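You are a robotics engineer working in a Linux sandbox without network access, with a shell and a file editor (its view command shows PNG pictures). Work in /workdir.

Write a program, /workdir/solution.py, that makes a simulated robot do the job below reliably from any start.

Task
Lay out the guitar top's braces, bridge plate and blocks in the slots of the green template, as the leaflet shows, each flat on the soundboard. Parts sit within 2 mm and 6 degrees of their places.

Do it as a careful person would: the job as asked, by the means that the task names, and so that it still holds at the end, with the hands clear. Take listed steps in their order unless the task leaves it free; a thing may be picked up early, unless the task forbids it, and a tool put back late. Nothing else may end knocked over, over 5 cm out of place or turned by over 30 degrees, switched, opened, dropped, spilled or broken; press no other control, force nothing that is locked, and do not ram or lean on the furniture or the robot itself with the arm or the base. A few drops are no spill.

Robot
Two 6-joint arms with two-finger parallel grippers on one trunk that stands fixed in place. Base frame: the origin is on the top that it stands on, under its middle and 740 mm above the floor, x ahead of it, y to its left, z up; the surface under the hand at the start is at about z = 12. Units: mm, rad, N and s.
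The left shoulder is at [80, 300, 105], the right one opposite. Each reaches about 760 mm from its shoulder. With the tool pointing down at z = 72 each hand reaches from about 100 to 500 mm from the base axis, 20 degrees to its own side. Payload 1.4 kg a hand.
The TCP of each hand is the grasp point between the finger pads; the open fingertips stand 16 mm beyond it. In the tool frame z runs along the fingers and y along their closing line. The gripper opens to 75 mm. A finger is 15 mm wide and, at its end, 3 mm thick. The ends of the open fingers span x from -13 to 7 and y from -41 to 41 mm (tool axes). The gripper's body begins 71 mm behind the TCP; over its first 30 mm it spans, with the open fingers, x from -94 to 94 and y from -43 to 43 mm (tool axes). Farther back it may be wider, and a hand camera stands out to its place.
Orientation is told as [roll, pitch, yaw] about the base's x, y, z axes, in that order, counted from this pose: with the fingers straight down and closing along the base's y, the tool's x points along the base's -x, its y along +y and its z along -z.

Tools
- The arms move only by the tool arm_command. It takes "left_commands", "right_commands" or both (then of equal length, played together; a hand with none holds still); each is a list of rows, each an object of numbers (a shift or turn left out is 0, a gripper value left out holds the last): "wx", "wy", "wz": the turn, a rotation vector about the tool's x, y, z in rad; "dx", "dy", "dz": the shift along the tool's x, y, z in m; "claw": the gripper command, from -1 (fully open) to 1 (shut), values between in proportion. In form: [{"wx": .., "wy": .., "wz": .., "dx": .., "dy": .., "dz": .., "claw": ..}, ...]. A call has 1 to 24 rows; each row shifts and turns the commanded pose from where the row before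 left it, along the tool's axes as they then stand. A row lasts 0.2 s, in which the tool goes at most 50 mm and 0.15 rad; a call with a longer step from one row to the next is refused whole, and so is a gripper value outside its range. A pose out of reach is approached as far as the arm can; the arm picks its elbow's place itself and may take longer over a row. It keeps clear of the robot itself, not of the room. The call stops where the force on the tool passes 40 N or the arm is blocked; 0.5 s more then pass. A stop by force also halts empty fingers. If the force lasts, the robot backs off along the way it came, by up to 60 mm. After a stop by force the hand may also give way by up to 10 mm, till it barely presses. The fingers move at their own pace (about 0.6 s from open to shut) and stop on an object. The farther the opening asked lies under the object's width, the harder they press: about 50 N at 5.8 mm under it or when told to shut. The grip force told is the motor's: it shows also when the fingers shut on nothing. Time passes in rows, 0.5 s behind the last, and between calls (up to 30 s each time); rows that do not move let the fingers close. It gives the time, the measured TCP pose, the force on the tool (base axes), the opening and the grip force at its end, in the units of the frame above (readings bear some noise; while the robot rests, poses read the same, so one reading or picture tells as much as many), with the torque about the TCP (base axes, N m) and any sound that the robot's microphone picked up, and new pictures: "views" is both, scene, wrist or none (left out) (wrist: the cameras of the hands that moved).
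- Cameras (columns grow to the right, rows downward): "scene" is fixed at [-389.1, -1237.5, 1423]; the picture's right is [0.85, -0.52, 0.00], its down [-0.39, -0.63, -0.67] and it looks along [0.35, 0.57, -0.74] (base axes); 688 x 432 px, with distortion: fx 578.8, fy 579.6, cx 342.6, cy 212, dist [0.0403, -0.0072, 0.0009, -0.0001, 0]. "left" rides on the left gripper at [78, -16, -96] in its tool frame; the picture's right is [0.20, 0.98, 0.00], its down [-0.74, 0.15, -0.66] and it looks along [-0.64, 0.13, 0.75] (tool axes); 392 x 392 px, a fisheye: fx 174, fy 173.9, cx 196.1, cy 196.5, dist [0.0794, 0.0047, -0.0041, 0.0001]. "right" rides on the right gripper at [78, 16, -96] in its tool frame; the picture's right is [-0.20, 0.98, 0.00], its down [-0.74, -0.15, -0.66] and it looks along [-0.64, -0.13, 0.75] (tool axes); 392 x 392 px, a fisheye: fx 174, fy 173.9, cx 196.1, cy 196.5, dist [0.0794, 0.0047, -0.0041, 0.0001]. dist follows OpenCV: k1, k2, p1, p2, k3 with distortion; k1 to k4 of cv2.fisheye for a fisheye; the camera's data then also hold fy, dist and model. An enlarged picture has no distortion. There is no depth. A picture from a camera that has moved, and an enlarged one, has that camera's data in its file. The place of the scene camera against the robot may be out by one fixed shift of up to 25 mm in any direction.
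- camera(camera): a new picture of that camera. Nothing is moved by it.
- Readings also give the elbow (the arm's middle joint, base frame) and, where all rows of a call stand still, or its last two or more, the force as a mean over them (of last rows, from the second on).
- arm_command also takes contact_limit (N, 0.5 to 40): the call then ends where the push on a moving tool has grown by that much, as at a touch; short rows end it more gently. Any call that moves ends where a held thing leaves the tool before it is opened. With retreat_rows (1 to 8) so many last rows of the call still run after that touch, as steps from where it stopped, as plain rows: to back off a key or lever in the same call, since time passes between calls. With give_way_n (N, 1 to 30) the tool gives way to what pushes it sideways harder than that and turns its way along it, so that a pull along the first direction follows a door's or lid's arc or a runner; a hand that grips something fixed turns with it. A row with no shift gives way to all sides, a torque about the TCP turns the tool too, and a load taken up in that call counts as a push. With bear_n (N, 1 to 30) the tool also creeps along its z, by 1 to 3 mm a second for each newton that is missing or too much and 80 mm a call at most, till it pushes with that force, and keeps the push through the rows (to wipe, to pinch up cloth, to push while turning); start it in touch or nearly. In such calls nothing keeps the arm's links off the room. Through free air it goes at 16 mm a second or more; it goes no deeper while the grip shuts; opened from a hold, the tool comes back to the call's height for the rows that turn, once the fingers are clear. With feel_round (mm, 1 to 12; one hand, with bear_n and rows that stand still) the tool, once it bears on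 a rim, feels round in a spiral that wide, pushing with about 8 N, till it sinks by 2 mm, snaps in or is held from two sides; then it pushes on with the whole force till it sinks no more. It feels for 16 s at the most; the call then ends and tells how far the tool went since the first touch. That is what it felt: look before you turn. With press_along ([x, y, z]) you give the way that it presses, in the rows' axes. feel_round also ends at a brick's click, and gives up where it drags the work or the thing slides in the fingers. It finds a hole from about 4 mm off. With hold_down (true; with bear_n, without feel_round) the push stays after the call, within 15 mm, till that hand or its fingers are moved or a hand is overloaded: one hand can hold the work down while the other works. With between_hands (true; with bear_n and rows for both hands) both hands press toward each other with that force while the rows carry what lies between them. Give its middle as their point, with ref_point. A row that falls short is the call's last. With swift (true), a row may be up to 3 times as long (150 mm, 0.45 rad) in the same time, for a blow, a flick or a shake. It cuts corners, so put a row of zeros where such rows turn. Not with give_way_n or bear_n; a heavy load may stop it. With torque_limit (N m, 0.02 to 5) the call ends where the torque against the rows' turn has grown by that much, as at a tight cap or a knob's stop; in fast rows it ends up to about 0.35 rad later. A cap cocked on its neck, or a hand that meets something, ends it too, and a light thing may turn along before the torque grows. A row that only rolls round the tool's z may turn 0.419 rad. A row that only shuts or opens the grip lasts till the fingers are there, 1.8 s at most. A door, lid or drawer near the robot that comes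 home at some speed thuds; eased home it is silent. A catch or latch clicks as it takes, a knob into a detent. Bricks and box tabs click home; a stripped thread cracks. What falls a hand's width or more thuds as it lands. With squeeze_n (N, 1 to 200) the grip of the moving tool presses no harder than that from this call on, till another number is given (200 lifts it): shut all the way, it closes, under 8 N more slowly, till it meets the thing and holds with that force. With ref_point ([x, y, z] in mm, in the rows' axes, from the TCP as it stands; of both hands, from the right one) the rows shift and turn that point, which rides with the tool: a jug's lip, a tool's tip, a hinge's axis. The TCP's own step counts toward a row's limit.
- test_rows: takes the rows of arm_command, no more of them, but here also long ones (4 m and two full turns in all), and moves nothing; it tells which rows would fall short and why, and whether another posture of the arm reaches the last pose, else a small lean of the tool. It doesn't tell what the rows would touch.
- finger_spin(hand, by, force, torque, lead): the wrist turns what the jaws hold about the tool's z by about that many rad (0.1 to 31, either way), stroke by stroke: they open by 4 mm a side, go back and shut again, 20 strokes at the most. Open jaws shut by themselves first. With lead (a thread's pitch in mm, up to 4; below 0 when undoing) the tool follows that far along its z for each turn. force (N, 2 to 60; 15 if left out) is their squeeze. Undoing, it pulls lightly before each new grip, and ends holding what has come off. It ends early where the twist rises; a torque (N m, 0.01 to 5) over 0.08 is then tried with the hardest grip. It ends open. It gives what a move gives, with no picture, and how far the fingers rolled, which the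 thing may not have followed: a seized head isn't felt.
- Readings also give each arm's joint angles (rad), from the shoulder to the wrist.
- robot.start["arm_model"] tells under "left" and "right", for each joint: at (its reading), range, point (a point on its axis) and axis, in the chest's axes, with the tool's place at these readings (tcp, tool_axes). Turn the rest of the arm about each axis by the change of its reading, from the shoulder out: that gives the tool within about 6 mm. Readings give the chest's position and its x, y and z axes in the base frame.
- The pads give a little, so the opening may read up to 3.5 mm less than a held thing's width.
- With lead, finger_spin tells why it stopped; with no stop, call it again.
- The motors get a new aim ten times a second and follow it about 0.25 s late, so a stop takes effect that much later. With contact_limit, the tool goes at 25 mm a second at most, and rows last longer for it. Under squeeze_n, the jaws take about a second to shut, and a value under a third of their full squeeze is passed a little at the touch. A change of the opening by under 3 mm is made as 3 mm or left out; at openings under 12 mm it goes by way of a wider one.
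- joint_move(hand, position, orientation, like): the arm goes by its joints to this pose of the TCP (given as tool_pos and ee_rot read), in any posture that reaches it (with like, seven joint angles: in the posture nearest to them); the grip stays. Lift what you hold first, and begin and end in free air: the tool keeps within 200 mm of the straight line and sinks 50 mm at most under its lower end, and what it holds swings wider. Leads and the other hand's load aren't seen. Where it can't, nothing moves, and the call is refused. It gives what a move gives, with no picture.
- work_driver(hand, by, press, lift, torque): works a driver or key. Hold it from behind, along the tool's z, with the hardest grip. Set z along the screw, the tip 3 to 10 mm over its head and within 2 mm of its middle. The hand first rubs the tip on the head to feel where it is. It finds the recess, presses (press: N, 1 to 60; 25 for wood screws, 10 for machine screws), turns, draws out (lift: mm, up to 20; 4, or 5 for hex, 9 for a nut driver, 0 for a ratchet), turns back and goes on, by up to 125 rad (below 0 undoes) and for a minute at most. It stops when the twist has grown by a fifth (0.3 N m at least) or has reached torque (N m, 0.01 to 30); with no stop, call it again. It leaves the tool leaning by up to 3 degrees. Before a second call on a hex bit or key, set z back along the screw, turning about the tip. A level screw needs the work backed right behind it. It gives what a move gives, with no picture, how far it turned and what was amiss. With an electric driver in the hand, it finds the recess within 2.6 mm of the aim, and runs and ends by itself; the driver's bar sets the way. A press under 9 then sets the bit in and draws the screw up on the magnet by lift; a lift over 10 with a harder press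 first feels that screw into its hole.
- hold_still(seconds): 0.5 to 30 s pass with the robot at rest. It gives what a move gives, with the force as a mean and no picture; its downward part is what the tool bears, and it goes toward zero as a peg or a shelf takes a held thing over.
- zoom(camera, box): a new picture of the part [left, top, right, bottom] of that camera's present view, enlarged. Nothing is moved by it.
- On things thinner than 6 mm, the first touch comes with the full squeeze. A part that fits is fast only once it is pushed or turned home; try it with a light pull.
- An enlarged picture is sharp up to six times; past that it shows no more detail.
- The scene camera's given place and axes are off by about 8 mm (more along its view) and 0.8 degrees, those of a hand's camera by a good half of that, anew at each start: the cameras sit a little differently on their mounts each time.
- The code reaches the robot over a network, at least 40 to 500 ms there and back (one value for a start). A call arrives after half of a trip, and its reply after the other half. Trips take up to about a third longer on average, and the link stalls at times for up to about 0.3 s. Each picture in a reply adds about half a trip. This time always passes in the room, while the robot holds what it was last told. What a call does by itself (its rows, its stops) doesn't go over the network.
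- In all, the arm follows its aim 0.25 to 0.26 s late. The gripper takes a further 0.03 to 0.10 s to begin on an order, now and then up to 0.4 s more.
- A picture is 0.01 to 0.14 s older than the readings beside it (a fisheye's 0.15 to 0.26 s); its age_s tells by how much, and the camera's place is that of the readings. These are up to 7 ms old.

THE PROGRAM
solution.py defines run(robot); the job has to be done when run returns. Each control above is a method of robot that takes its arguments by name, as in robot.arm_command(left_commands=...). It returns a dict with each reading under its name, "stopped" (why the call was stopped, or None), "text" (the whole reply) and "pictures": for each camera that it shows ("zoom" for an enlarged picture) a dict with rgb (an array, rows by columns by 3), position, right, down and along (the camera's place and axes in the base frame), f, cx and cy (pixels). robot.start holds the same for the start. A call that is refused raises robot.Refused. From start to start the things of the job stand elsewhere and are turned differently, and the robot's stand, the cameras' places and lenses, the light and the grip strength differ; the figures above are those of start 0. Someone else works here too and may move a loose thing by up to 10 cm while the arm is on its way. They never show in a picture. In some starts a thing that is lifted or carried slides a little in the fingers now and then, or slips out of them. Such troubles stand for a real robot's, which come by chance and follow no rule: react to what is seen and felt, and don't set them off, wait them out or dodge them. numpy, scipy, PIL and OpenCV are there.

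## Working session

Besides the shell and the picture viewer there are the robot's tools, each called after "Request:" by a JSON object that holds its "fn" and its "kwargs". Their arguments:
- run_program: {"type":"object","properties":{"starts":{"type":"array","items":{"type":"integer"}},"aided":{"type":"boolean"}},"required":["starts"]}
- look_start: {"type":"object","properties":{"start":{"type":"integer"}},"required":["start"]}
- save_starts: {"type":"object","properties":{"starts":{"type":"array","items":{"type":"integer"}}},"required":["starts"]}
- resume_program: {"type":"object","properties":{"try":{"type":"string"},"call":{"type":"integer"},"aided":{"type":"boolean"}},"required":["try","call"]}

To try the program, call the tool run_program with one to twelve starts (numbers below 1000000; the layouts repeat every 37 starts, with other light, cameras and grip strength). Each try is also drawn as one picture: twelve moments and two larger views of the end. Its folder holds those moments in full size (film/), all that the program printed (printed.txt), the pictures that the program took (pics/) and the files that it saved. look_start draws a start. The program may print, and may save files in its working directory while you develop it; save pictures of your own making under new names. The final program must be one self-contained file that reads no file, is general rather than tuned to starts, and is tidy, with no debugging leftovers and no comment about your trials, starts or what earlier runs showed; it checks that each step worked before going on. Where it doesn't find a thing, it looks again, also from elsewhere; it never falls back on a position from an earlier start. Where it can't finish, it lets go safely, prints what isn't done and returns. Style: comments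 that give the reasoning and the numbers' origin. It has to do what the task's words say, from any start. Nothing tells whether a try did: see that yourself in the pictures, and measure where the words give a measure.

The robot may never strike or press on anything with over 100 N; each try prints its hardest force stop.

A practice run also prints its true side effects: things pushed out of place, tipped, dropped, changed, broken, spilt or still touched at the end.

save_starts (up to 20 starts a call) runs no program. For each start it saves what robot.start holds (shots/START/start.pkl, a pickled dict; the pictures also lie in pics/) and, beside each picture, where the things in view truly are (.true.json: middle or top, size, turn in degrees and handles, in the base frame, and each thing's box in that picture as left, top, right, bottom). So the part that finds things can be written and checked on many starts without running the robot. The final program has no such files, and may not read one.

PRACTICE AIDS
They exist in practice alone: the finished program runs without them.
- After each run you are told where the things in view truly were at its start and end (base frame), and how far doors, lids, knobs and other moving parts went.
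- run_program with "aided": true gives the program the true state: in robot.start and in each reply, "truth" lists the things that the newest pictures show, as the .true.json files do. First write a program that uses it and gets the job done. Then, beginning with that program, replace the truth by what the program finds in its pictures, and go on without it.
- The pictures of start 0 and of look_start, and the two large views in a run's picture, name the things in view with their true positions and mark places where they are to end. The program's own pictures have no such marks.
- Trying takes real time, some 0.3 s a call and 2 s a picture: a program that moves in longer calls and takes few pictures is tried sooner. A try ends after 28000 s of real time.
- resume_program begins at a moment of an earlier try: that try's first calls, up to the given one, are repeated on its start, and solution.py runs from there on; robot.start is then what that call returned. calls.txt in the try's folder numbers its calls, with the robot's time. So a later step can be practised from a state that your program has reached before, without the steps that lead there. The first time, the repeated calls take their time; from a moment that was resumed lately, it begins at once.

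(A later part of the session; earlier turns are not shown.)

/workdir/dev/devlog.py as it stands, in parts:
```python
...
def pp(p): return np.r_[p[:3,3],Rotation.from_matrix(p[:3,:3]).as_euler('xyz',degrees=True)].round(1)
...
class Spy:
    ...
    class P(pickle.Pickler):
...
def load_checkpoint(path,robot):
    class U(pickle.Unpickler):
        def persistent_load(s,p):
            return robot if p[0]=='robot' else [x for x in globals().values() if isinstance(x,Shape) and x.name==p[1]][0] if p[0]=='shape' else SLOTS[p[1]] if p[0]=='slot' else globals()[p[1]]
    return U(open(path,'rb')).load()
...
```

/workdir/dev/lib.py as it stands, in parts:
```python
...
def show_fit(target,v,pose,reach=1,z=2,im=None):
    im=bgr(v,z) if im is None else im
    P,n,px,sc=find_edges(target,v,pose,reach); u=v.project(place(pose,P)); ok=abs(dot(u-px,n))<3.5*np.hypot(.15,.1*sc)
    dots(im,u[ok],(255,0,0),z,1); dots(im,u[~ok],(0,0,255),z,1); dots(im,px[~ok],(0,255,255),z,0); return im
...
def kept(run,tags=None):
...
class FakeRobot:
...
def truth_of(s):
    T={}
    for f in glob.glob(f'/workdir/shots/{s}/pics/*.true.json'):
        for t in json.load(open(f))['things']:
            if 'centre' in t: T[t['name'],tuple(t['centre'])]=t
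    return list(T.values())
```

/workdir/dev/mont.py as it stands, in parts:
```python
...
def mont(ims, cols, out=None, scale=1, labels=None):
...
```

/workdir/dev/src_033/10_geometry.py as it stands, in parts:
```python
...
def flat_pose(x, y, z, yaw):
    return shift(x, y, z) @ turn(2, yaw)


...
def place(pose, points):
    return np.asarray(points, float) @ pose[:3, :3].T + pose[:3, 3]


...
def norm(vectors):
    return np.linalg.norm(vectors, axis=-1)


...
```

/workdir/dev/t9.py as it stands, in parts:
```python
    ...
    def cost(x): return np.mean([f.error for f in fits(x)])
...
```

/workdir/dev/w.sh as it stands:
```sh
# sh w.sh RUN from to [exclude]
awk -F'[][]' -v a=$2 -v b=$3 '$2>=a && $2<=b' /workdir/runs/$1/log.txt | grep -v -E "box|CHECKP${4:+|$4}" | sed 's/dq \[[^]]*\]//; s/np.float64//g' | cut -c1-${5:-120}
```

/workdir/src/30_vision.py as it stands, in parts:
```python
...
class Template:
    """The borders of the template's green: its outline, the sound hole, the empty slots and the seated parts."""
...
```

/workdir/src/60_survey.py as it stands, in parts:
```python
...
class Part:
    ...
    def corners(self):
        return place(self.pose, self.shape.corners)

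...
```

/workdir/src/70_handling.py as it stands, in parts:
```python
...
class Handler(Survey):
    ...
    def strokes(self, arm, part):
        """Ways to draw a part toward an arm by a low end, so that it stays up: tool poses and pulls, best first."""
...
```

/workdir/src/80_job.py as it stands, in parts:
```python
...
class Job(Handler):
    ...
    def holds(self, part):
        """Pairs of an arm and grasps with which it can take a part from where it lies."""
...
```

Request:
{"fn": "run_program", "kwargs": {"starts": [60,64,68,71,37,38,39,40,41,42,43,44]}}

```text
start 60: the program ran to its end; ended at 3349 s after 1776 calls; force stops 0; side effects: none; picture: runs/040_start60/film.png
truly, at the start (base frame, mm): lower cross brace middle [300.0, -97.0, 8.0], turned 178.0 degrees; upper cross brace middle [286.0, -618.0, 8.0], turned 1.0 degrees; transverse bar middle [122.0, 54.0, 8.0], turned 105.0 degrees; flat brace middle [292.0, -56.0, 3.0], turned 3.0 degrees; long tone bar middle [86.0, -680.0, 7.0], turned 18.0 degrees; short tone bar middle [276.0, -816.0, 7.0], turned 33.0 degrees; long finger brace middle [144.0, -188.0, 6.0], turned -94.0 degrees; short finger brace middle [480.0, -43.0, 6.0], turned 75.0 degrees; long finger brace middle [617.0, -694.0, 6.0], turned -112.0 degrees; short finger brace middle [592.0, -564.0, 6.0], turned 6.0 degrees; bridge plate middle [419.0, -697.0, 10.0], turned 0.0 degrees; neck block middle [271.0, 46.0, 29.0], turned 63.0 degrees; end block middle [496.0, 50.0, 33.0], turned -47.0 degrees; pickup cover middle [429.0, 240.0, 12.0], turned -95.0 degrees; maple spacer middle [359.0, 285.0, 5.0], turned -93.0 degrees; pole piece middle [299.0, 295.0, 19.0], turned -90.0 degrees
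truly, at the end (base frame, mm): lower cross brace middle [382.0, -358.0, 23.0], turned -45.0 degrees; upper cross brace middle [326.0, -359.0, 23.0], turned -135.0 degrees; transverse bar middle [355.0, -216.0, 23.0], turned 0.0 degrees; flat brace middle [353.0, -193.0, 18.0], turned 180.0 degrees; long tone bar middle [342.0, -455.0, 22.0], turned 20.0 degrees; short tone bar middle [384.0, -482.0, 22.0], turned -160.0 degrees; long finger brace middle [440.0, -363.0, 21.0], turned 45.0 degrees; short finger brace middle [466.0, -402.0, 21.0], turned 45.0 degrees; long finger brace middle [267.0, -362.0, 21.0], turned 135.0 degrees; short finger brace middle [603.0, -561.0, 6.0], turned 9.0 degrees; bridge plate middle [354.0, -389.0, 17.0], turned -91.0 degrees; neck block middle [354.0, -168.0, 44.0], turned -90.0 degrees; end block middle [354.0, -538.0, 48.0], turned -90.0 degrees; bar magnet middle [247.0, 430.0, 5.0], turned -86.0 degrees; pole piece middle [254.0, 295.0, 19.0], turned -90.0 degrees; pole piece middle [254.0, 255.0, 19.0], turned -90.0 degrees
Not in their slots: short finger brace.

start 64: the program ran to its end; ended at 1826 s after 981 calls; force stops 0; side effects: none; picture: runs/040_start64/film.png
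truly, at the start (base frame, mm): lower cross brace middle [524.0, 36.0, 8.0], turned -95.0 degrees; upper cross brace middle [91.0, -755.0, 8.0], turned -70.0 degrees; transverse bar middle [110.0, 125.0, 8.0], turned -163.0 degrees; flat brace middle [242.0, -76.0, 3.0], turned 8.0 degrees; long tone bar middle [364.0, -859.0, 7.0], turned 10.0 degrees; short tone bar middle [247.0, -614.0, 7.0], turned 175.0 degrees; long finger brace middle [180.0, -120.0, 6.0], turned 179.0 degrees; short finger brace middle [287.0, -4.0, 8.0], turned 52.0 degrees; long finger brace middle [508.0, -817.0, 6.0], turned 139.0 degrees; short finger brace middle [159.0, -428.0, 6.0], turned 23.0 degrees; bridge plate middle [419.0, -697.0, 10.0], turned 0.0 degrees; neck block middle [412.0, 110.0, 29.0], turned -104.0 degrees; end block middle [389.0, -63.0, 33.0], turned -33.0 degrees; pickup cover middle [429.0, 240.0, 12.0], turned -95.0 degrees; maple spacer middle [359.0, 285.0, 5.0], turned -93.0 degrees; pole piece middle [299.0, 295.0, 19.0], turned -90.0 degrees
truly, at the end (base frame, mm): lower cross brace middle [382.0, -358.0, 23.0], turned -45.0 degrees; upper cross brace middle [326.0, -358.0, 23.0], turned -135.0 degrees; transverse bar middle [353.0, -216.0, 23.0], turned -180.0 degrees; flat brace middle [353.0, -193.0, 18.0], turned 0.0 degrees; long tone bar middle [343.0, -455.0, 22.0], turned 20.0 degrees; short tone bar middle [384.0, -482.0, 22.0], turned -160.0 degrees; long finger brace middle [441.0, -362.0, 21.0], turned -135.0 degrees; short finger brace middle [242.0, -402.0, 21.0], turned -45.0 degrees; long finger brace middle [267.0, -362.0, 21.0], turned -45.0 degrees; short finger brace middle [466.0, -401.0, 21.0], turned 45.0 degrees; bridge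 plate middle [354.0, -389.0, 17.0], turned -91.0 degrees; neck block middle [354.0, -167.0, 44.0], turned -90.0 degrees; end block middle [354.0, -538.0, 48.0], turned -90.0 degrees; pole piece middle [254.0, 255.0, 19.0], turned -90.0 degrees; wound coil middle [334.0, 595.0, 6.0], turned -94.0 degrees; pole piece middle [254.0, 215.0, 19.0], turned -90.0 degrees
All parts sit in their slots.

start 68: the program ran to its end; ended at 2011 s after 1041 calls; force stops 0; side effects: none; picture: runs/040_start68/film.png
truly, at the start (base frame, mm): lower cross brace middle [428.0, 189.0, 8.0], turned -1.0 degrees; upper cross brace middle [350.0, -314.0, 8.0], turned 2.0 degrees; transverse bar middle [322.0, 250.0, 8.0], turned 0.0 degrees; flat brace middle [279.0, 290.0, 11.0], turned 0.0 degrees; long tone bar middle [239.0, -531.0, 7.0], turned 168.0 degrees; short tone bar middle [210.0, -389.0, 7.0], turned 32.0 degrees; long finger brace middle [123.0, 180.0, 6.0], turned -94.0 degrees; short finger brace middle [407.0, 289.0, 6.0], turned -179.0 degrees; long finger brace middle [310.0, -388.0, 6.0], turned 112.0 degrees; short finger brace middle [468.0, -426.0, 6.0], turned 53.0 degrees; bridge plate middle [419.0, -397.0, 10.0], turned 0.0 degrees; neck block middle [83.0, 66.0, 29.0], turned -88.0 degrees; end block middle [358.0, 346.0, 33.0], turned -40.0 degrees; maple spacer middle [359.0, 485.0, 5.0], turned -87.0 degrees; pole piece middle [299.0, 475.0, 19.0], turned -90.0 degrees; pole piece middle [254.0, 475.0, 19.0], turned -90.0 degrees
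truly, at the end (base frame, mm): lower cross brace middle [382.0, -58.0, 23.0], turned -45.0 degrees; upper cross brace middle [326.0, -58.0, 23.0], turned -135.0 degrees; transverse bar middle [354.0, 84.0, 23.0], turned 0.0 degrees; flat brace middle [353.0, 107.0, 18.0], turned 0.0 degrees; long tone bar middle [341.0, -155.0, 22.0], turned -160.0 degrees; short tone bar middle [384.0, -183.0, 22.0], turned 20.0 degrees; long finger brace middle [440.0, -63.0, 21.0], turned -135.0 degrees; short finger brace middle [467.0, -101.0, 21.0], turned 45.0 degrees; bridge plate middle [354.0, -89.0, 17.0], turned -90.0 degrees; neck block middle [354.0, 132.0, 44.0], turned -90.0 degrees; end block middle [354.0, -238.0, 48.0], turned 90.0 degrees; pickup cover middle [429.0, 540.0, 12.0], turned -95.0 degrees
All parts sit in their slots.

start 71: the program ran to its end; ended at 1779 s after 966 calls; force stops 0; side effects: none; picture: runs/040_start71/film.png
truly, at the start (base frame, mm): lower cross brace middle [344.0, 6.0, 8.0], turned -3.0 degrees; upper cross brace middle [226.0, -494.0, 8.0], turned -177.0 degrees; transverse bar middle [307.0, 44.0, 8.0], turned 1.0 degrees; flat brace middle [219.0, 91.0, 10.0], turned 3.0 degrees; long tone bar middle [305.0, -536.0, 7.0], turned -7.0 degrees; short tone bar middle [188.0, -745.0, 7.0], turned -18.0 degrees; long finger brace middle [239.0, 206.0, 6.0], turned -144.0 degrees; short finger brace middle [482.0, 219.0, 6.0], turned 37.0 degrees; long finger brace middle [260.0, -605.0, 6.0], turned -79.0 degrees; short finger brace middle [379.0, -687.0, 6.0], turned 89.0 degrees; bridge plate middle [424.0, -597.0, 10.0], turned 0.0 degrees; neck block middle [633.0, 14.0, 29.0], turned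 92.0 degrees; end block middle [383.0, 104.0, 33.0], turned -12.0 degrees; pickup cover middle [429.0, 340.0, 12.0], turned -95.0 degrees; maple spacer middle [359.0, 285.0, 5.0], turned -87.0 degrees; pole piece middle [299.0, 315.0, 19.0], turned -90.0 degrees
truly, at the end (base frame, mm): lower cross brace middle [382.0, -258.0, 23.0], turned -45.0 degrees; upper cross brace middle [325.0, -259.0, 23.0], turned -135.0 degrees; transverse bar middle [354.0, -116.0, 23.0], turned 0.0 degrees; flat brace middle [354.0, -93.0, 18.0], turned 180.0 degrees; long tone bar middle [341.0, -355.0, 22.0], turned 20.0 degrees; short tone bar middle [383.0, -382.0, 22.0], turned 20.0 degrees; long finger brace middle [267.0, -262.0, 21.0], turned 135.0 degrees; short finger brace middle [241.0, -301.0, 21.0], turned 135.0 degrees; long finger brace middle [440.0, -263.0, 21.0], turned 45.0 degrees; short finger brace middle [466.0, -301.0, 21.0], turned -135.0 degrees; bridge plate middle [354.0, -289.0, 17.0], turned -90.0 degrees; neck block middle [354.0, -68.0, 44.0], turned 90.0 degrees; end block middle [354.0, -438.0, 48.0], turned -90.0 degrees; bar magnet middle [247.0, 530.0, 5.0], turned -86.0 degrees; pickup base plate middle [254.0, 695.0, 18.0], turned -90.0 degrees; maple spacer middle [359.0, 285.0, 5.0], turned -87.0 degrees
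All parts sit in their slots.

start 37: the program ran to its end; ended at 1907 s after 977 calls; force stops 0; side effects: none; picture: runs/040_start37/film.png
truly, at the start (base frame, mm): lower cross brace middle [360.0, 31.0, 8.0], turned 10.0 degrees; upper cross brace middle [383.0, -484.0, 8.0], turned 4.0 degrees; transverse bar middle [336.0, -28.0, 8.0], turned -1.0 degrees; flat brace middle [279.0, 106.0, 8.0], turned 6.0 degrees; long tone bar middle [294.0, -541.0, 7.0], turned 0.0 degrees; short tone bar middle [60.0, -453.0, 7.0], turned -139.0 degrees; long finger brace middle [89.0, -130.0, 6.0], turned -116.0 degrees; short finger brace middle [122.0, 50.0, 6.0], turned -14.0 degrees; long finger brace middle [210.0, -604.0, 6.0], turned 117.0 degrees; short finger brace middle [150.0, -464.0, 6.0], turned 140.0 degrees; bridge plate middle [421.0, -596.0, 10.0], turned 3.0 degrees; neck block middle [268.0, 189.0, 29.0], turned 120.0 degrees; end block middle [473.0, 115.0, 33.0], turned 24.0 degrees; pickup cover middle [429.0, 340.0, 12.0], turned -95.0 degrees; maple spacer middle [359.0, 285.0, 5.0], turned -87.0 degrees; pole piece middle [299.0, 315.0, 19.0], turned -90.0 degrees
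truly, at the end (base frame, mm): lower cross brace middle [382.0, -258.0, 23.0], turned -45.0 degrees; upper cross brace middle [325.0, -259.0, 23.0], turned -135.0 degrees; transverse bar middle [355.0, -116.0, 23.0], turned 0.0 degrees; flat brace middle [353.0, -93.0, 18.0], turned 0.0 degrees; long tone bar middle [341.0, -355.0, 22.0], turned 20.0 degrees; short tone bar middle [383.0, -382.0, 22.0], turned 20.0 degrees; long finger brace middle [440.0, -263.0, 21.0], turned -135.0 degrees; short finger brace middle [242.0, -302.0, 21.0], turned 135.0 degrees; long finger brace middle [268.0, -262.0, 21.0], turned 135.0 degrees; short finger brace middle [466.0, -302.0, 21.0], turned -135.0 degrees; bridge plate middle [354.0, -289.0, 17.0], turned -90.0 degrees; neck block middle [354.0, -67.0, 44.0], turned 91.0 degrees; end block middle [354.0, -439.0, 48.0], turned 90.0 degrees; bar magnet middle [247.0, 530.0, 5.0], turned -86.0 degrees; maple spacer middle [359.0, 385.0, 5.0], turned -93.0 degrees; pickup base plate middle [254.0, 695.0, 18.0], turned -90.0 degrees
All parts sit in their slots.

start 38: the program ran to its end; ended at 5498 s after 2640 calls; force stops 0; side effects: none; picture: runs/040_start38/film.png
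truly, at the start (base frame, mm): lower cross brace middle [538.0, 294.0, 8.0], turned -48.0 degrees; upper cross brace middle [162.0, -18.0, 8.0], turned -45.0 degrees; transverse bar middle [712.0, 381.0, 8.0], turned 140.0 degrees; flat brace middle [526.0, 373.0, 3.0], turned -49.0 degrees; long tone bar middle [246.0, 316.0, 7.0], turned -123.0 degrees; short tone bar middle [210.0, -239.0, 7.0], turned -121.0 degrees; long finger brace middle [651.0, 332.0, 6.0], turned -120.0 degrees; short finger brace middle [422.0, 593.0, 6.0], turned -108.0 degrees; long finger brace middle [54.0, -107.0, 6.0], turned 84.0 degrees; short finger brace middle [337.0, -205.0, 6.0], turned -65.0 degrees; neck block middle [310.0, 539.0, 29.0], turned 148.0 degrees; end block middle [714.0, 284.0, 33.0], turned -31.0 degrees; leaflet middle [538.0, -52.0, 133.0], turned -133.0 degrees; pole piece middle [657.0, 581.0, 19.0], turned -135.0 degrees; pole piece middle [689.0, 549.0, 19.0], turned -135.0 degrees; maple spacer middle [738.0, 513.0, 5.0], turned -132.0 degrees
truly, at the end (base frame, mm): lower cross brace middle [371.0, 113.0, 23.0], turned -90.0 degrees; upper cross brace middle [331.0, 153.0, 23.0], turned 180.0 degrees; transverse bar middle [452.0, 233.0, 23.0], turned 135.0 degrees; flat brace middle [467.0, 250.0, 18.0], turned -45.0 degrees; long tone bar middle [273.0, 73.0, 22.0], turned -25.0 degrees; short tone bar middle [284.0, 24.0, 22.0], turned -25.0 degrees; long finger brace middle [287.0, 191.0, 21.0], turned 90.0 degrees; short finger brace middle [399.0, 23.0, 21.0], turned 180.0 degrees; long finger brace middle [409.0, 69.0, 21.0], turned 0.0 degrees; short finger brace middle [241.0, 181.0, 21.0], turned -90.0 degrees; bridge plate middle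 [328.0, 111.0, 17.0], turned -135.0 degrees; neck block middle [486.0, 268.0, 44.0], turned 45.0 degrees; end block middle [292.0, 386.0, 33.0], turned -118.0 degrees
Not in their slots: end block.

start 39: the program ran to its end; ended at 2165 s after 1085 calls; force stops 0; side effects: none; picture: runs/040_start39/film.png
truly, at the start (base frame, mm): lower cross brace middle [164.0, -158.0, 8.0], turned -9.0 degrees; upper cross brace middle [416.0, -629.0, 8.0], turned -5.0 degrees; transverse bar middle [234.0, 5.0, 8.0], turned -16.0 degrees; flat brace middle [160.0, -66.0, 10.0], turned -13.0 degrees; long tone bar middle [140.0, -847.0, 7.0], turned -15.0 degrees; short tone bar middle [124.0, -650.0, 7.0], turned 172.0 degrees; long finger brace middle [589.0, -58.0, 6.0], turned 36.0 degrees; short finger brace middle [465.0, -71.0, 6.0], turned -32.0 degrees; long finger brace middle [46.0, -459.0, 6.0], turned -73.0 degrees; short finger brace middle [503.0, -712.0, 6.0], turned -98.0 degrees; bridge plate middle [375.0, -750.0, 10.0], turned 3.0 degrees; neck block middle [349.0, -96.0, 29.0], turned 0.0 degrees; end block middle [391.0, -14.0, 33.0], turned -2.0 degrees; pickup cover middle [379.0, 190.0, 12.0], turned -95.0 degrees; leaflet middle [538.0, 380.0, 133.0], turned -90.0 degrees; maple spacer middle [309.0, 235.0, 5.0], turned -93.0 degrees
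truly, at the end (base frame, mm): lower cross brace middle [333.0, -409.0, 23.0], turned -45.0 degrees; upper cross brace middle [276.0, -409.0, 23.0], turned -135.0 degrees; transverse bar middle [303.0, -266.0, 23.0], turned 0.0 degrees; flat brace middle [303.0, -243.0, 18.0], turned -180.0 degrees; long tone bar middle [292.0, -505.0, 22.0], turned -160.0 degrees; short tone bar middle [334.0, -532.0, 22.0], turned 20.0 degrees; long finger brace middle [218.0, -413.0, 21.0], turned 135.0 degrees; short finger brace middle [416.0, -451.0, 21.0], turned 45.0 degrees; long finger brace middle [391.0, -412.0, 21.0], turned -135.0 degrees; short finger brace middle [191.0, -451.0, 21.0], turned 135.0 degrees; bridge plate middle [305.0, -439.0, 17.0], turned -91.0 degrees; neck block middle [304.0, -217.0, 44.0], turned -90.0 degrees; end block middle [304.0, -588.0, 48.0], turned -90.0 degrees; pole piece middle [249.0, 245.0, 19.0], turned -90.0 degrees; pole piece middle [249.0, 205.0, 19.0], turned -90.0 degrees; pole piece middle [204.0, 165.0, 19.0], turned -90.0 degrees
All parts sit in their slots.

start 40: the program ran to its end; ended at 1769 s after 943 calls; force stops 0; side effects: none; picture: runs/040_start40/film.png
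truly, at the start (base frame, mm): lower cross brace middle [376.0, -2.0, 8.0], turned -1.0 degrees; upper cross brace middle [567.0, -654.0, 8.0], turned 71.0 degrees; transverse bar middle [428.0, 38.0, 8.0], turned -1.0 degrees; flat brace middle [196.0, 43.0, 3.0], turned -13.0 degrees; long tone bar middle [242.0, -703.0, 7.0], turned 92.0 degrees; short tone bar middle [321.0, -512.0, 7.0], turned 169.0 degrees; long finger brace middle [115.0, -159.0, 6.0], turned -91.0 degrees; short finger brace middle [195.0, 165.0, 6.0], turned 172.0 degrees; long finger brace middle [173.0, -311.0, 6.0], turned 58.0 degrees; short finger brace middle [288.0, -743.0, 6.0], turned 173.0 degrees; bridge plate middle [419.0, -597.0, 10.0], turned 0.0 degrees; neck block middle [281.0, 192.0, 29.0], turned 26.0 degrees; end block middle [416.0, 128.0, 33.0], turned -41.0 degrees; pickup cover middle [429.0, 340.0, 12.0], turned -95.0 degrees; maple spacer middle [359.0, 285.0, 5.0], turned -87.0 degrees; pole piece middle [299.0, 315.0, 19.0], turned -90.0 degrees
truly, at the end (base frame, mm): lower cross brace middle [382.0, -258.0, 23.0], turned -45.0 degrees; upper cross brace middle [325.0, -259.0, 23.0], turned -135.0 degrees; transverse bar middle [354.0, -116.0, 23.0], turned 0.0 degrees; flat brace middle [353.0, -93.0, 18.0], turned 180.0 degrees; long tone bar middle [341.0, -355.0, 22.0], turned -160.0 degrees; short tone bar middle [383.0, -382.0, 22.0], turned -160.0 degrees; long finger brace middle [440.0, -263.0, 21.0], turned 45.0 degrees; short finger brace middle [467.0, -301.0, 21.0], turned -135.0 degrees; bridge plate middle [354.0, -289.0, 17.0], turned -90.0 degrees; neck block middle [354.0, -68.0, 44.0], turned 90.0 degrees; end block middle [354.0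, -439.0, 48.0], turned -90.0 degrees; bar magnet middle [247.0, 530.0, 5.0], turned -86.0 degrees; pickup base plate middle [254.0, 695.0, 18.0], turned -90.0 degrees; maple spacer middle [359.0, 385.0, 5.0], turned -93.0 degrees; maple spacer middle [359.0, 285.0, 5.0], turned -87.0 degrees; wound coil middle [334.0, 695.0, 6.0], turned -94.0 degrees
All parts sit in their slots.

start 41: the program ran to its end; ended at 2119 s after 1102 calls; force stops 0; side effects: none; picture: runs/040_start41/film.png
truly, at the start (base frame, mm): lower cross brace middle [260.0, 55.0, 8.0], turned -13.0 degrees; upper cross brace middle [40.0, -531.0, 8.0], turned 102.0 degrees; transverse bar middle [475.0, 121.0, 8.0], turned 3.0 degrees; flat brace middle [160.0, 154.0, 7.0], turned 12.0 degrees; long tone bar middle [430.0, -649.0, 7.0], turned -99.0 degrees; short tone bar middle [163.0, -464.0, 7.0], turned 115.0 degrees; long finger brace middle [507.0, 254.0, 6.0], turned 115.0 degrees; short finger brace middle [174.0, 207.0, 6.0], turned -130.0 degrees; long finger brace middle [265.0, -690.0, 6.0], turned -145.0 degrees; short finger brace middle [385.0, -453.0, 6.0], turned 51.0 degrees; bridge plate middle [369.0, -547.0, 10.0], turned 0.0 degrees; neck block middle [60.0, 84.0, 29.0], turned 0.0 degrees; end block middle [347.0, 237.0, 33.0], turned -17.0 degrees; pickup cover middle [379.0, 390.0, 12.0], turned -95.0 degrees; maple spacer middle [309.0, 335.0, 5.0], turned -87.0 degrees; pole piece middle [249.0, 325.0, 19.0], turned -90.0 degrees
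truly, at the end (base frame, mm): lower cross brace middle [332.0, -209.0, 23.0], turned -45.0 degrees; upper cross brace middle [275.0, -209.0, 23.0], turned -135.0 degrees; transverse bar middle [303.0, -66.0, 23.0], turned 180.0 degrees; flat brace middle [303.0, -43.0, 18.0], turned 0.0 degrees; long tone bar middle [292.0, -305.0, 22.0], turned 20.0 degrees; short tone bar middle [333.0, -332.0, 22.0], turned -160.0 degrees; long finger brace middle [390.0, -213.0, 21.0], turned 45.0 degrees; short finger brace middle [416.0, -251.0, 21.0], turned 45.0 degrees; bridge plate middle [304.0, -239.0, 17.0], turned -90.0 degrees; neck block middle [304.0, -17.0, 44.0], turned -90.0 degrees; end block middle [304.0, -388.0, 48.0], turned -90.0 degrees; bar magnet middle [197.0, 580.0, 5.0], turned -86.0 degrees; maple spacer middle [309.0, 435.0, 5.0], turned -93.0 degrees; maple spacer middle [309.0, 335.0, 5.0], turned -87.0 degrees; pickup cover middle [379.0, 390.0, 12.0], turned -95.0 degrees; pickup base plate middle [204.0, 745.0, 18.0], turned -90.0 degrees
All parts sit in their slots.

start 42: the program ran to its end; ended at 1949 s after 1007 calls; force stops 0; side effects: none; picture: runs/040_start42/film.png
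truly, at the start (base frame, mm): lower cross brace middle [123.0, -135.0, 8.0], turned 13.0 degrees; upper cross brace middle [174.0, -453.0, 8.0], turned 86.0 degrees; transverse bar middle [377.0, -103.0, 8.0], turned 5.0 degrees; flat brace middle [251.0, -51.0, 3.0], turned -6.0 degrees; long tone bar middle [411.0, -860.0, 7.0], turned 21.0 degrees; short tone bar middle [321.0, -573.0, 7.0], turned 6.0 degrees; long finger brace middle [129.0, -48.0, 6.0], turned -94.0 degrees; short finger brace middle [284.0, 83.0, 6.0], turned 111.0 degrees; long finger brace middle [332.0, -735.0, 6.0], turned -50.0 degrees; short finger brace middle [323.0, -618.0, 6.0], turned 151.0 degrees; bridge plate middle [419.0, -697.0, 10.0], turned 0.0 degrees; neck block middle [212.0, 97.0, 29.0], turned -123.0 degrees; end block middle [509.0, -22.0, 33.0], turned 2.0 degrees; pickup cover middle [429.0, 240.0, 12.0], turned -95.0 degrees; maple spacer middle [359.0, 285.0, 5.0], turned -93.0 degrees; pole piece middle [299.0, 295.0, 19.0], turned -90.0 degrees
truly, at the end (base frame, mm): lower cross brace middle [382.0, -358.0, 23.0], turned -45.0 degrees; upper cross brace middle [325.0, -359.0, 23.0], turned -135.0 degrees; transverse bar middle [353.0, -216.0, 23.0], turned 0.0 degrees; flat brace middle [354.0, -193.0, 18.0], turned 180.0 degrees; long tone bar middle [342.0, -455.0, 22.0], turned 20.0 degrees; short tone bar middle [385.0, -482.0, 22.0], turned 20.0 degrees; long finger brace middle [268.0, -362.0, 21.0], turned 135.0 degrees; short finger brace middle [241.0, -401.0, 21.0], turned -45.0 degrees; long finger brace middle [441.0, -363.0, 21.0], turned 45.0 degrees; short finger brace middle [467.0, -402.0, 21.0], turned -135.0 degrees; bridge plate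 middle [354.0, -389.0, 17.0], turned -91.0 degrees; neck block middle [354.0, -167.0, 44.0], turned 90.0 degrees; end block middle [354.0, -539.0, 48.0], turned -90.0 degrees; bar magnet middle [247.0, 430.0, 5.0], turned -86.0 degrees; pickup base plate middle [254.0, 595.0, 18.0], turned -90.0 degrees; wound coil middle [334.0, 595.0, 6.0], turned -94.0 degrees
All parts sit in their slots.

start 43: the program ran to its end; ended at 1974 s after 918 calls; force stops 0; side effects: none; picture: runs/040_start43/film.png
truly, at the start (base frame, mm): lower cross brace middle [322.0, 1.0, 8.0], turned 2.0 degrees; upper cross brace middle [521.0, -644.0, 8.0], turned 80.0 degrees; transverse bar middle [334.0, 47.0, 8.0], turned 4.0 degrees; flat brace middle [184.0, 98.0, 8.0], turned 5.0 degrees; long tone bar middle [297.0, -568.0, 7.0], turned -99.0 degrees; short tone bar middle [103.0, -533.0, 7.0], turned -72.0 degrees; long finger brace middle [177.0, 184.0, 6.0], turned 125.0 degrees; short finger brace middle [376.0, 155.0, 6.0], turned 80.0 degrees; long finger brace middle [136.0, -421.0, 6.0], turned -47.0 degrees; short finger brace middle [457.0, -691.0, 6.0], turned 106.0 degrees; bridge plate middle [419.0, -597.0, 10.0], turned 0.0 degrees; neck block middle [551.0, 49.0, 29.0], turned -61.0 degrees; end block middle [286.0, 166.0, 33.0], turned -4.0 degrees; pickup cover middle [429.0, 340.0, 12.0], turned -95.0 degrees; maple spacer middle [359.0, 285.0, 5.0], turned -87.0 degrees; pole piece middle [299.0, 315.0, 19.0], turned -90.0 degrees
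truly, at the end (base frame, mm): lower cross brace middle [382.0, -258.0, 23.0], turned -45.0 degrees; upper cross brace middle [325.0, -258.0, 23.0], turned -135.0 degrees; transverse bar middle [353.0, -116.0, 23.0], turned 0.0 degrees; flat brace middle [353.0, -93.0, 18.0], turned -180.0 degrees; long tone bar middle [341.0, -355.0, 22.0], turned 20.0 degrees; short tone bar middle [383.0, -382.0, 22.0], turned 20.0 degrees; long finger brace middle [268.0, -262.0, 21.0], turned -45.0 degrees; long finger brace middle [440.0, -263.0, 21.0], turned 45.0 degrees; short finger brace middle [466.0, -302.0, 21.0], turned -135.0 degrees; bridge plate middle [354.0, -289.0, 17.0], turned -90.0 degrees; neck block middle [354.0, -67.0, 44.0], turned -90.0 degrees; end block middle [354.0, -438.0, 48.0], turned -90.0 degrees; pole piece middle [254.0, 395.0, 19.0], turned -90.0 degrees; bar magnet middle [247.0, 530.0, 5.0], turned -86.0 degrees; pole piece middle [254.0, 355.0, 19.0], turned -90.0 degrees; pole piece middle [299.0, 395.0, 19.0], turned -90.0 degrees
All parts sit in their slots.

start 44: the program ran to its end; ended at 3639 s after 1742 calls; force stops 0; side effects: none; picture: runs/040_start44/film.png
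truly, at the start (base frame, mm): lower cross brace middle [256.0, -82.0, 8.0], turned -3.0 degrees; upper cross brace middle [95.0, -588.0, 8.0], turned 90.0 degrees; transverse bar middle [190.0, 73.0, 8.0], turned -19.0 degrees; flat brace middle [343.0, -33.0, 3.0], turned 1.0 degrees; long tone bar middle [371.0, -672.0, 7.0], turned 82.0 degrees; short tone bar middle [285.0, -739.0, 7.0], turned 89.0 degrees; long finger brace middle [640.0, -62.0, 6.0], turned -63.0 degrees; short finger brace middle [297.0, -117.0, 6.0], turned 13.0 degrees; long finger brace middle [100.0, -788.0, 6.0], turned 107.0 degrees; short finger brace middle [48.0, -604.0, 6.0], turned -165.0 degrees; bridge plate middle [419.0, -697.0, 10.0], turned 0.0 degrees; neck block middle [508.0, 110.0, 29.0], turned 103.0 degrees; end block middle [466.0, 28.0, 33.0], turned -36.0 degrees; pickup cover middle [429.0, 240.0, 12.0], turned -95.0 degrees; maple spacer middle [359.0, 285.0, 5.0], turned -93.0 degrees; pole piece middle [299.0, 295.0, 19.0], turned -90.0 degrees
truly, at the end (base frame, mm): lower cross brace middle [382.0, -358.0, 23.0], turned -45.0 degrees; upper cross brace middle [326.0, -359.0, 23.0], turned -135.0 degrees; transverse bar middle [354.0, -216.0, 23.0], turned 0.0 degrees; flat brace middle [354.0, -193.0, 18.0], turned 0.0 degrees; long tone bar middle [341.0, -455.0, 22.0], turned -160.0 degrees; short tone bar middle [384.0, -482.0, 22.0], turned -160.0 degrees; short finger brace middle [467.0, -401.0, 21.0], turned 45.0 degrees; long finger brace middle [440.0, -363.0, 21.0], turned -135.0 degrees; short finger brace middle [242.0, -402.0, 21.0], turned 135.0 degrees; bridge plate middle [354.0, -390.0, 17.0], turned -90.0 degrees; neck block middle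 [354.0, -167.0, 44.0], turned 90.0 degrees; end block middle [354.0, -539.0, 48.0], turned -90.0 degrees; pole piece middle [254.0, 295.0, 19.0], turned -90.0 degrees; pole piece middle [254.0, 255.0, 19.0], turned -90.0 degrees; pole piece middle [299.0, 295.0, 19.0], turned -90.0 degrees; pole piece middle [299.0, 255.0, 19.0], turned -90.0 degrees
Not in their slots: long finger brace.
```

```bash
cd /workdir; cp -r src dev/src_040; cat dev/sum.sh; sh dev/sum.sh 040 | cut -c1-700
```

```text
# sh dev/sum.sh RUN : setbacks and stops, compactly
for d in /workdir/runs/$1*; do echo "== ${d##*/}"; grep -E "^\[[0-9]+\] (=====|SETB|REFUS|stop|Trace)" $d/log.txt | awk '/=====/{slot=$3; next} /SETBACK the .* arm was stopped/{next} {n=$1; $1=""; gsub(/SETBACK|stopped in row [0-9]+|; the commanded.*| the| brace| hand/,""); k=slot":"substr($0,1,70); if(k==last){c++} else {if(last!="")printf "%s%s%s; ",f,last,(c>1?" x"c:""); last=k; c=1; f=n}} END{print f last (c>1?" x"c:"")}'; done
== 040_start37
[219]1:  fingers missed bridge plate; [701]10:  something lies under fingers beside transverse bar
== 040_start38
[687]5: stop  (right): arm was blocked; [953]10:  fingers missed transverse bar; [1134]12:  template does not show x33
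== 040_start39
[493]5:  short finger is not where it was
== 040_start40

== 040_start41
[175]0:  fingers missed flat; [771]10: stop part has left
== 040_start42
[280]1:  fingers missed bridge plate; [295]1:  bridge plate is not where it was
== 040_start43

== 040_start44
[401]4:  no way to move long finger; [508]6:  fingers missed long finger; [523]6:  no way to move long finger x32
== 040_start60
[522]5:  short finger is not where it was; [587]6:  long finger is not where it was; [814]7:  short finger is not where it was x2; [851]7:  no way to move short finger x4; [910]7:  short finger is not where it was; [921]7:  no way to move short finger x26
== 040_start64

== 040_start68
[217]0:  fingers missed flat; [238]0:  something lies under fingers beside flat
== 040_start71
```

```bash
cd /workdir/dev; sh w.sh 040_start38 1110 1175 "glide|box|settle|arm_command|zoom|camera" 140 | head -24; echo; sh w.sh 040_start44 398 403 "glide|box|settle|arm_command|zoom|camera|sight" 160; sh w.sh 040_start44 480 535 "glide|box|settle|arm_command|zoom|camera|sight" 160; echo;  sh w.sh 040_start60 775 925 "glide|box|settle|arm_command|zoom|camera|sight" 160
```

```text
[1112] laid True [0.7 2.1 0.2 0.4 -0.7 -0.1]
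[1115] ===== 12 end block [454.2 403.8 0.5 0. 0. -45.3]
[1116] plan direct end block 0.02 left [4.6 0. 57.4 180. -5. 180. ]
[1121] track end block 1.0 74 [0.2 -0.1 -0.2 0.6 0.1 0.3] z 0.35
[1123] track end block 1.0 74 [0.3 -0.3 0.1 0.1 0. 0. ] z 0.45
[1126] shut 14.1 [-0.1 0.1 0.9 -0. -0.1 -0.1]
[1128] track end block 1.0 46 [2.1 0.2 -12.6 0.1 -2.7 -0.3] z 34.34
[1134] track end block 1.0 46 [0. 0.1 -0.1 0. 0. -0.1] z 26.24
[1134] sight left 0.53 281 [3.75 -0.96 0.32 0.62 -0.85 0.23]
[1134] SETBACK the template does not show
[1142] laid True [1.8 0.3 2.5 0.4 -0.3 0. ]
[1145] explore [180. -50. 0.]
[1151] sight right 0.97 268 [-1. -2.72 3.87 -0.17 0.57 0.18]
[1154] sight right 0.86 284 [-1.13 -2.19 3.01 0.3 0.53 0.18]
[1155] recognise red [171. -44. 20.] 72 [('end block', 0.2, 1.0, [0.0, 0.4, 0.1]), ('end block', 2.35, 0.57, [18.4, 93.9, -89.0]), ('end blo
[1155] ===== 12 end block [181.5 -50.5 0. 0.4 0.1 59.3]
[1156] plan direct end block 0.02 left [4.6 -0. 57.4 180. 5. -0. ]
[1163] track end block 1.0 74 [-3.4 -1. 2.7 -1.1 -0.1 0.1] z 2.69
[1165] track end block 1.0 63 [-0.5 0.8 0.3 -0.2 0. -0.2] z 2.96
[1168] shut 14.1 [-1. 0.8 0.1 -0.5 -0.6 -0.1]
[1170] track end block 1.0 43 [0.5 0.2 -0.1 0.4 0.4 -0.4] z 46.77
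[1175] track end block 1.0 43 [-0. -0.1 -0. -0.1 0. -0.1] z 27.49
[1175] sight left 0.57 271 [3.41 -1.52 -0.22 0.95 -1.03 0.11]
[1175] SETBACK the template does not show

[400] track upper cross brace 0.99 135 [0.7 0.3 0.5 -0. 0. -0. ] z 15.37
[400] INSPECT upper cross brace 2 [0.7 0.3 0.5]
[400] ===== 4 long finger brace [633.6 -63.2 -3.8 0.1 0.2 116.5]
[401] SETBACK no way to move the long finger brace
[482] track short finger brace 0.9 66 [0.4 0.2 0.8 -0.2 -0.2 -0.2] z 15.67
[482] INSPECT short finger brace 2 [0.4 0.3 0.8]
[491] recognise pale [634. -68. 7.] 58 [('long finger brace', 0.24, 1.0, [-0.1, 0.6, 0.1]), ('maple spacer', 1.64, 0.76, [-4.8, 89.8, 0.3]), ('maple spacer', 2.
[491] ===== 6 long finger brace [634.1 -66.4 -0.1 0.6 0.1 -63.2]
[492] plan relay long finger brace inf 7.25 left False 7.77 0.79 7.0 [450. -80. 0. 0. 0. -44.]
[501] track long finger brace 0.97 56 [-4.5 2.2 -0.2 0. 0.1 0. ] z -0.27
[503] track long finger brace 0.93 54 [-0.5 -0.8 -0.9 0. 0. -0.1] z -1.21
[505] floor at 5.35 part -1.19 [0.] rise 4.19 planned -1.24 True
[508] shut 0.0 [-2.4 2.7 -2.5 -0.6 -0.1 0.1]
[508] SETBACK the fingers missed the long finger brace
[511] explore [630. -60. 0.]
[519] recognise pale [643. -67. 7.] 58 [('long finger brace', 0.31, 1.0, [3.6, 89.5, 0.2]), ('long finger brace', 1.85, 0.74, [0.8, -0.3, -0.4]), ('maple spacer
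[522] recognise pale [644. -68. 7.] 58 [('long finger brace', 0.36, 0.98, [4.6, 90.4, -0.1]), ('long finger brace', 1.51, 0.81, [1.8, -0.3, 0.3]), ('maple space
[522] confirmed [('long finger brace', 0.82, array([3.6, 89.5, 0.2])), ('long finger brace', 1.63, array([0.8, -0.3, -0.4])), ('long finger brace', 0.78, array(
[522] ===== 6 long finger brace [640.2 -66.6 4.6 90.4 -0.1 116.6]
[523] SETBACK no way to move the long finger brace
[523] explore [650. -60. 0.]
[528] recognise pale [644. -67. 7.] 58 [('long finger brace', 0.28, 1.0, [2.7, 89.8, 0.2]), ('maple spacer', 1.78, 0.74, [-9.1, -0.1, 0.1]), ('long finger brace
[531] recognise pale [644. -67. 7.] 58 [('long finger brace', 0.32, 1.0, [4.1, 90.0, 0.2]), ('long finger brace', 1.69, 0.79, [1.4, -0.2, 0.1]), ('maple spacer'
[531] confirmed [('long finger brace', 0.75, array([2.7, 89.8, 0.2])), ('long finger brace', 0.78, array([4.1, 90. , 0.2]))]
[531] ===== 6 long finger brace [640.7 -66.8 2.7 89.8 0.2 116.3]
[532] SETBACK no way to move the long finger brace
[532] explore [650. -60. 0.]

[775] rim at 2.69 [3.2 2.9 2.7 0.2 0.1 -0.3]
[777] side [[-3.1 1.6 1.8] [-2.6 2.4 9.7]] F [-2. -3. 1.]
[778] end [[0.1 -0.8 -1.3] [0.9 -0.6 8.5]] F [-5. -0. 3.]
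[779] home [[-0.4 0.1 -0.8] [-0.4 0.1 -0.7]] F [2. 2. 8.]
[779] OFF long finger brace [0.4 -0.1 -0.8] [-2.5 0.1 8.4] tips 5.16
[788] track long finger brace 0.91 70 [-0.5 0.1 -0.1 0.1 -0.1 -0.1] z 14.81
[788] INSPECT long finger brace 2 [0.5 0.2 0.1]
[794] recognise pale [593. -559. 7.] 41 [('short finger brace', 0.87, 0.9, [1.3, -0.4, 0.3]), ('short finger brace', 3.06, 0.52, [0.6, 90.5, -0.4])]
[794] ===== 7 short finger brace [593.8 -558.5 1.3 -0.4 0.3 8.2]
[795] plan draw short finger brace 1 [566.8 -564.6 18.3 137. 0. 92.8] [-53.99 26.17 -0. ]
[799] track short finger brace 1.0 52 [-0.7 1.1 -0.7 -0. 0.1 -0.2] z 0.64
[801] track short finger brace 0.94 45 [0.8 1.3 -0.7 -0. 0. -0.2] z -0.11
[810] drag touch [2.96 -1.21 0.66] [-1.6 0.6 5.7]
[811] dragged [-48.83 24.24 -3.58] [1.7 1.1 -0.6]
[814] track short finger brace 0.13 7 [3.4 1.3 0.2 -0. 0. 1.5] z 0.09
[814] SETBACK the short finger brace is not where it was
[817] explore [550. -540. 0.]
[824] recognise pale [600. -560. 7.] 41 [('short finger brace', 0.36, 1.0, [2.2, -0.3, 0.0]), ('short finger brace', 2.35, 0.63, [4.8, 89.6, -0.3])]
[824] ===== 7 short finger brace [599.2 -559.2 2.2 -0.3 0. 8.2]
[825] plan draw short finger brace 7 [574. -565.3 20.8 145.6 0. 92.9] [-18.02 8.67 -0. ]
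[829] track short finger brace 1.0 52 [-1.5 1.1 -1.3 -0. 0.2 -0.2] z 0.95
[831] track short finger brace 0.65 31 [1.3 2.3 -1.3 -0. 0. 0. ] z -0.37
[836] drag touch [-0.14 0.72 1.12] [3.7 -5.7 5.1]
[837] dragged [-15.89 8.67 -3.1 ] [7.6 -4.9 0.7]
[840] track short finger brace 0.15 8 [2.6 -0.3 0.1 -0. 0. 6. ] z -0.29
[840] SETBACK the short finger brace is not where it was
[843] explore [590. -560. 0.]
[850] recognise pale [601. -558. 7.] 41 [('short finger brace', 0.33, 1.0, [1.8, -0.0, 0.3]), ('short finger brace', 2.76, 0.56, [2.8, 90.1, 0.0])]
[850] ===== 7 short finger brace [600.8 -557.9 1.8 -0. 0.3 -171.6]
[851] SETBACK no way to move the short finger brace
[854] explore [600. -560. 0.]
[861] recognise pale [602. -558. 7.] 41 [('short finger brace', 0.52, 0.98, [2.7, -0.0, 0.1]), ('short finger brace', 2.64, 0.6, [5.1, 89.9, 0.0])]
[861] ===== 7 short finger brace [600.9 -557.8 2.7 -0. 0.1 -171.4]
[862] SETBACK no way to move the short finger brace
[862] explore [600. -570. 0.]
[871] recognise pale [599. -558. 7.] 42 [('short finger brace', 0.38, 1.0, [0.2, 0.2, -0.3]), ('short finger brace', 2.75, 0.5, [-1.9, 89.7, 0.1])]
[871] ===== 7 short finger brace [600.8 -557.6 0.2 0.2 -0.3 -171.5]
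[872] SETBACK no way to move the short finger brace
[875] explore [600. -560. 0.]
[882] recognise pale [601. -558. 7.] 41 [('short finger brace', 0.82, 0.88, [2.2, -0.0, -0.2]), ('short finger brace', 3.1, 0.48, [2.5, 89.9, 0.1])]
[882] ===== 7 short finger brace [600.5 -558. 2.2 -0. -0.2 -171.6]
[883] SETBACK no way to move the short finger brace
[883] explore [600. -560. 0.]
[891] recognise pale [597. -560. 7.] 46 [('short finger brace', 0.33, 1.0, [3.3, -0.2, -0.2]), ('short finger brace', 2.56, 0.58, [1.9, 90.1, -0.2])]
[891] ===== 7 short finger brace [599.1 -561. 3.3 -0.2 -0.2 -171.6]
[892] plan draw short finger brace 4 [574. -567.1 21.9 145.6 0. 92.8] [-18. 8.73 -0. ]
[897] track short finger brace 1.0 52 [-1.3 -5.4 -2.2 0.1 -0.3 -0.2] z 1.14
[899] track short finger brace 0.54 28 [-0.8 -1.4 -0.9 0. -0. 0.2] z 0.2
[906] drag touch [1.9 -1.24 0.7 ] [-3. 1.5 3.2]
[907] dragged [-15.55 8.17 -4.37] [6.4 -6.1 -0.6]
[910] track short finger brace 0.56 29 [-13.1 11.4 0.5 -0. -0. 0.3] z 0.6
[910] SETBACK the short finger brace is not where it was
[913] explore [590. -550. 0.]
[920] recognise pale [602. -557. 7.] 42 [('short finger brace', 0.47, 0.96, [0.4, -0.0, -0.2]), ('short finger brace', 2.74, 0.5, [-0.6, 89.9, 0.2]), ('maple sp
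[920] ===== 7 short finger brace [602.8 -557.2 0.4 -0. -0.2 9. ]
[921] SETBACK no way to move the short finger brace
[921] explore [600. -560. 0.]
```

```bash
cd /workdir/dev; cat > t59.py <<'E'
from sim import *
ims=[]
for run,cp,name in (('040_start44',401,'long finger'),('040_start44',523,'long finger'),('040_start60',795,'short finger'),('033_start28',424,'long finger')):
    j=load_checkpoint(f'/workdir/runs/{run}/cp/{cp}.pkl',FakeRobot(None))[0]; sp=j.space
    p=max((p for p in j.parts if name in p.shape.name and p.slot is None),key=lambda p:min(norm(p.middle-a.linkage.foot) for a in j.arms))
    L=[t for t in truth_of(int(run[9:])%37) if t['name']=='leaflet']; print(run,pp(p.pose),[(t['centre'],t['size'],t['yaw']) for t in L])
    d0=sp.distances.copy()
    for extra in (0,5,10,20,40,1000):
        sp.distances=d0+extra
        print('  ',extra,[(a.side[0],len(g),int(g.square.sum()),round(float(g.cost[0]),1)) for a,g in j.holds(p)],[len(j.strokes(a,p)[0]) for a in j.arms])
    i,k=((p.middle-sp.CORNER)[:2]/10).round().astype(int); m=sp.free_from[i-25:i+16,k-20:k+21]
    im=cv2.resize(cv2.applyColorMap(np.clip(np.nan_to_num(m,posinf=400)/400*255,0,255).astype(np.uint8),cv2.COLORMAP_JET)[::-1,::-1],(392,392),interpolation=cv2.INTER_NEAREST)
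    px=lambda P:np.c_[(k+20.5-(P[:,1]-sp.CORNER[1])/10),(i+15.5-(P[:,0]-sp.CORNER[0])/10)]*392/41
    cv2.polylines(im,[px(p.corners[:4]).astype(np.int32)],True,(255,255,255))
    for t in L: cv2.polylines(im,[px(place(flat_pose(*t['centre'],np.radians(t['yaw'])),[(210,96,0),(210,-96,0),(-210,-96,0),(-210,96,0)])).astype(np.int32)],True,(255,255,255))
    if cp!=523: ims.append(im)
for n in (1134,1175):
  for _,_,vs,fit in kept('040_start38',lambda t,m:t=='sight' and m==n):
    T=Template(); ims+=[show_fit(T,v,fit.pose,1,1) for v in vs[:1+(n==1134)]]
mont(ims,3,'../view/a.png')
E
rm -f ../view/a.png; python t59.py
```

```text
040_start44 [633.6 -63.2  -3.8   0.1   0.2 116.5] []
   0 [] [7, 0]
   5 [] [10, 0]
   10 [] [12, 0]
   20 [('r', 3, 0, 6.6)] [12, 0]
   40 [('r', 45, 0, 5.9)] [12, 69]
   1000 [('r', 55, 0, 5.9)] [12, 101]
040_start44 [640.2 -66.6   4.6  90.4  -0.1 116.6] []
   0 [] [40, 0]
   5 [] [46, 0]
   10 [] [51, 0]
   20 [] [67, 3]
   40 [] [89, 156]
   1000 [] [89, 198]
040_start60 [ 593.8 -558.5    1.3   -0.4    0.3    8.2] []
   0 [] [0, 1]
   5 [] [0, 20]
   10 [] [0, 40]
   20 [('r', 21, 0, 3.0)] [0, 67]
   40 [('r', 268, 5, 1.5)] [0, 226]
   1000 [('r', 387, 5, 1.5)] [0, 274]
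033_start28 [ 637.8 -538.3    6.2    2.9   -8.7 -148.3] []
   0 [('r', 3, 0, 4.3)] [0, 0]
   5 [('r', 5, 0, 3.9)] [0, 0]
   10 [('r', 9, 0, 3.6)] [0, 0]
   20 [('r', 24, 0, 3.4)] [0, 0]
   40 [('r', 180, 0, 3.4)] [0, 27]
   1000 [('r', 243, 0, 3.4)] [0, 60]
```

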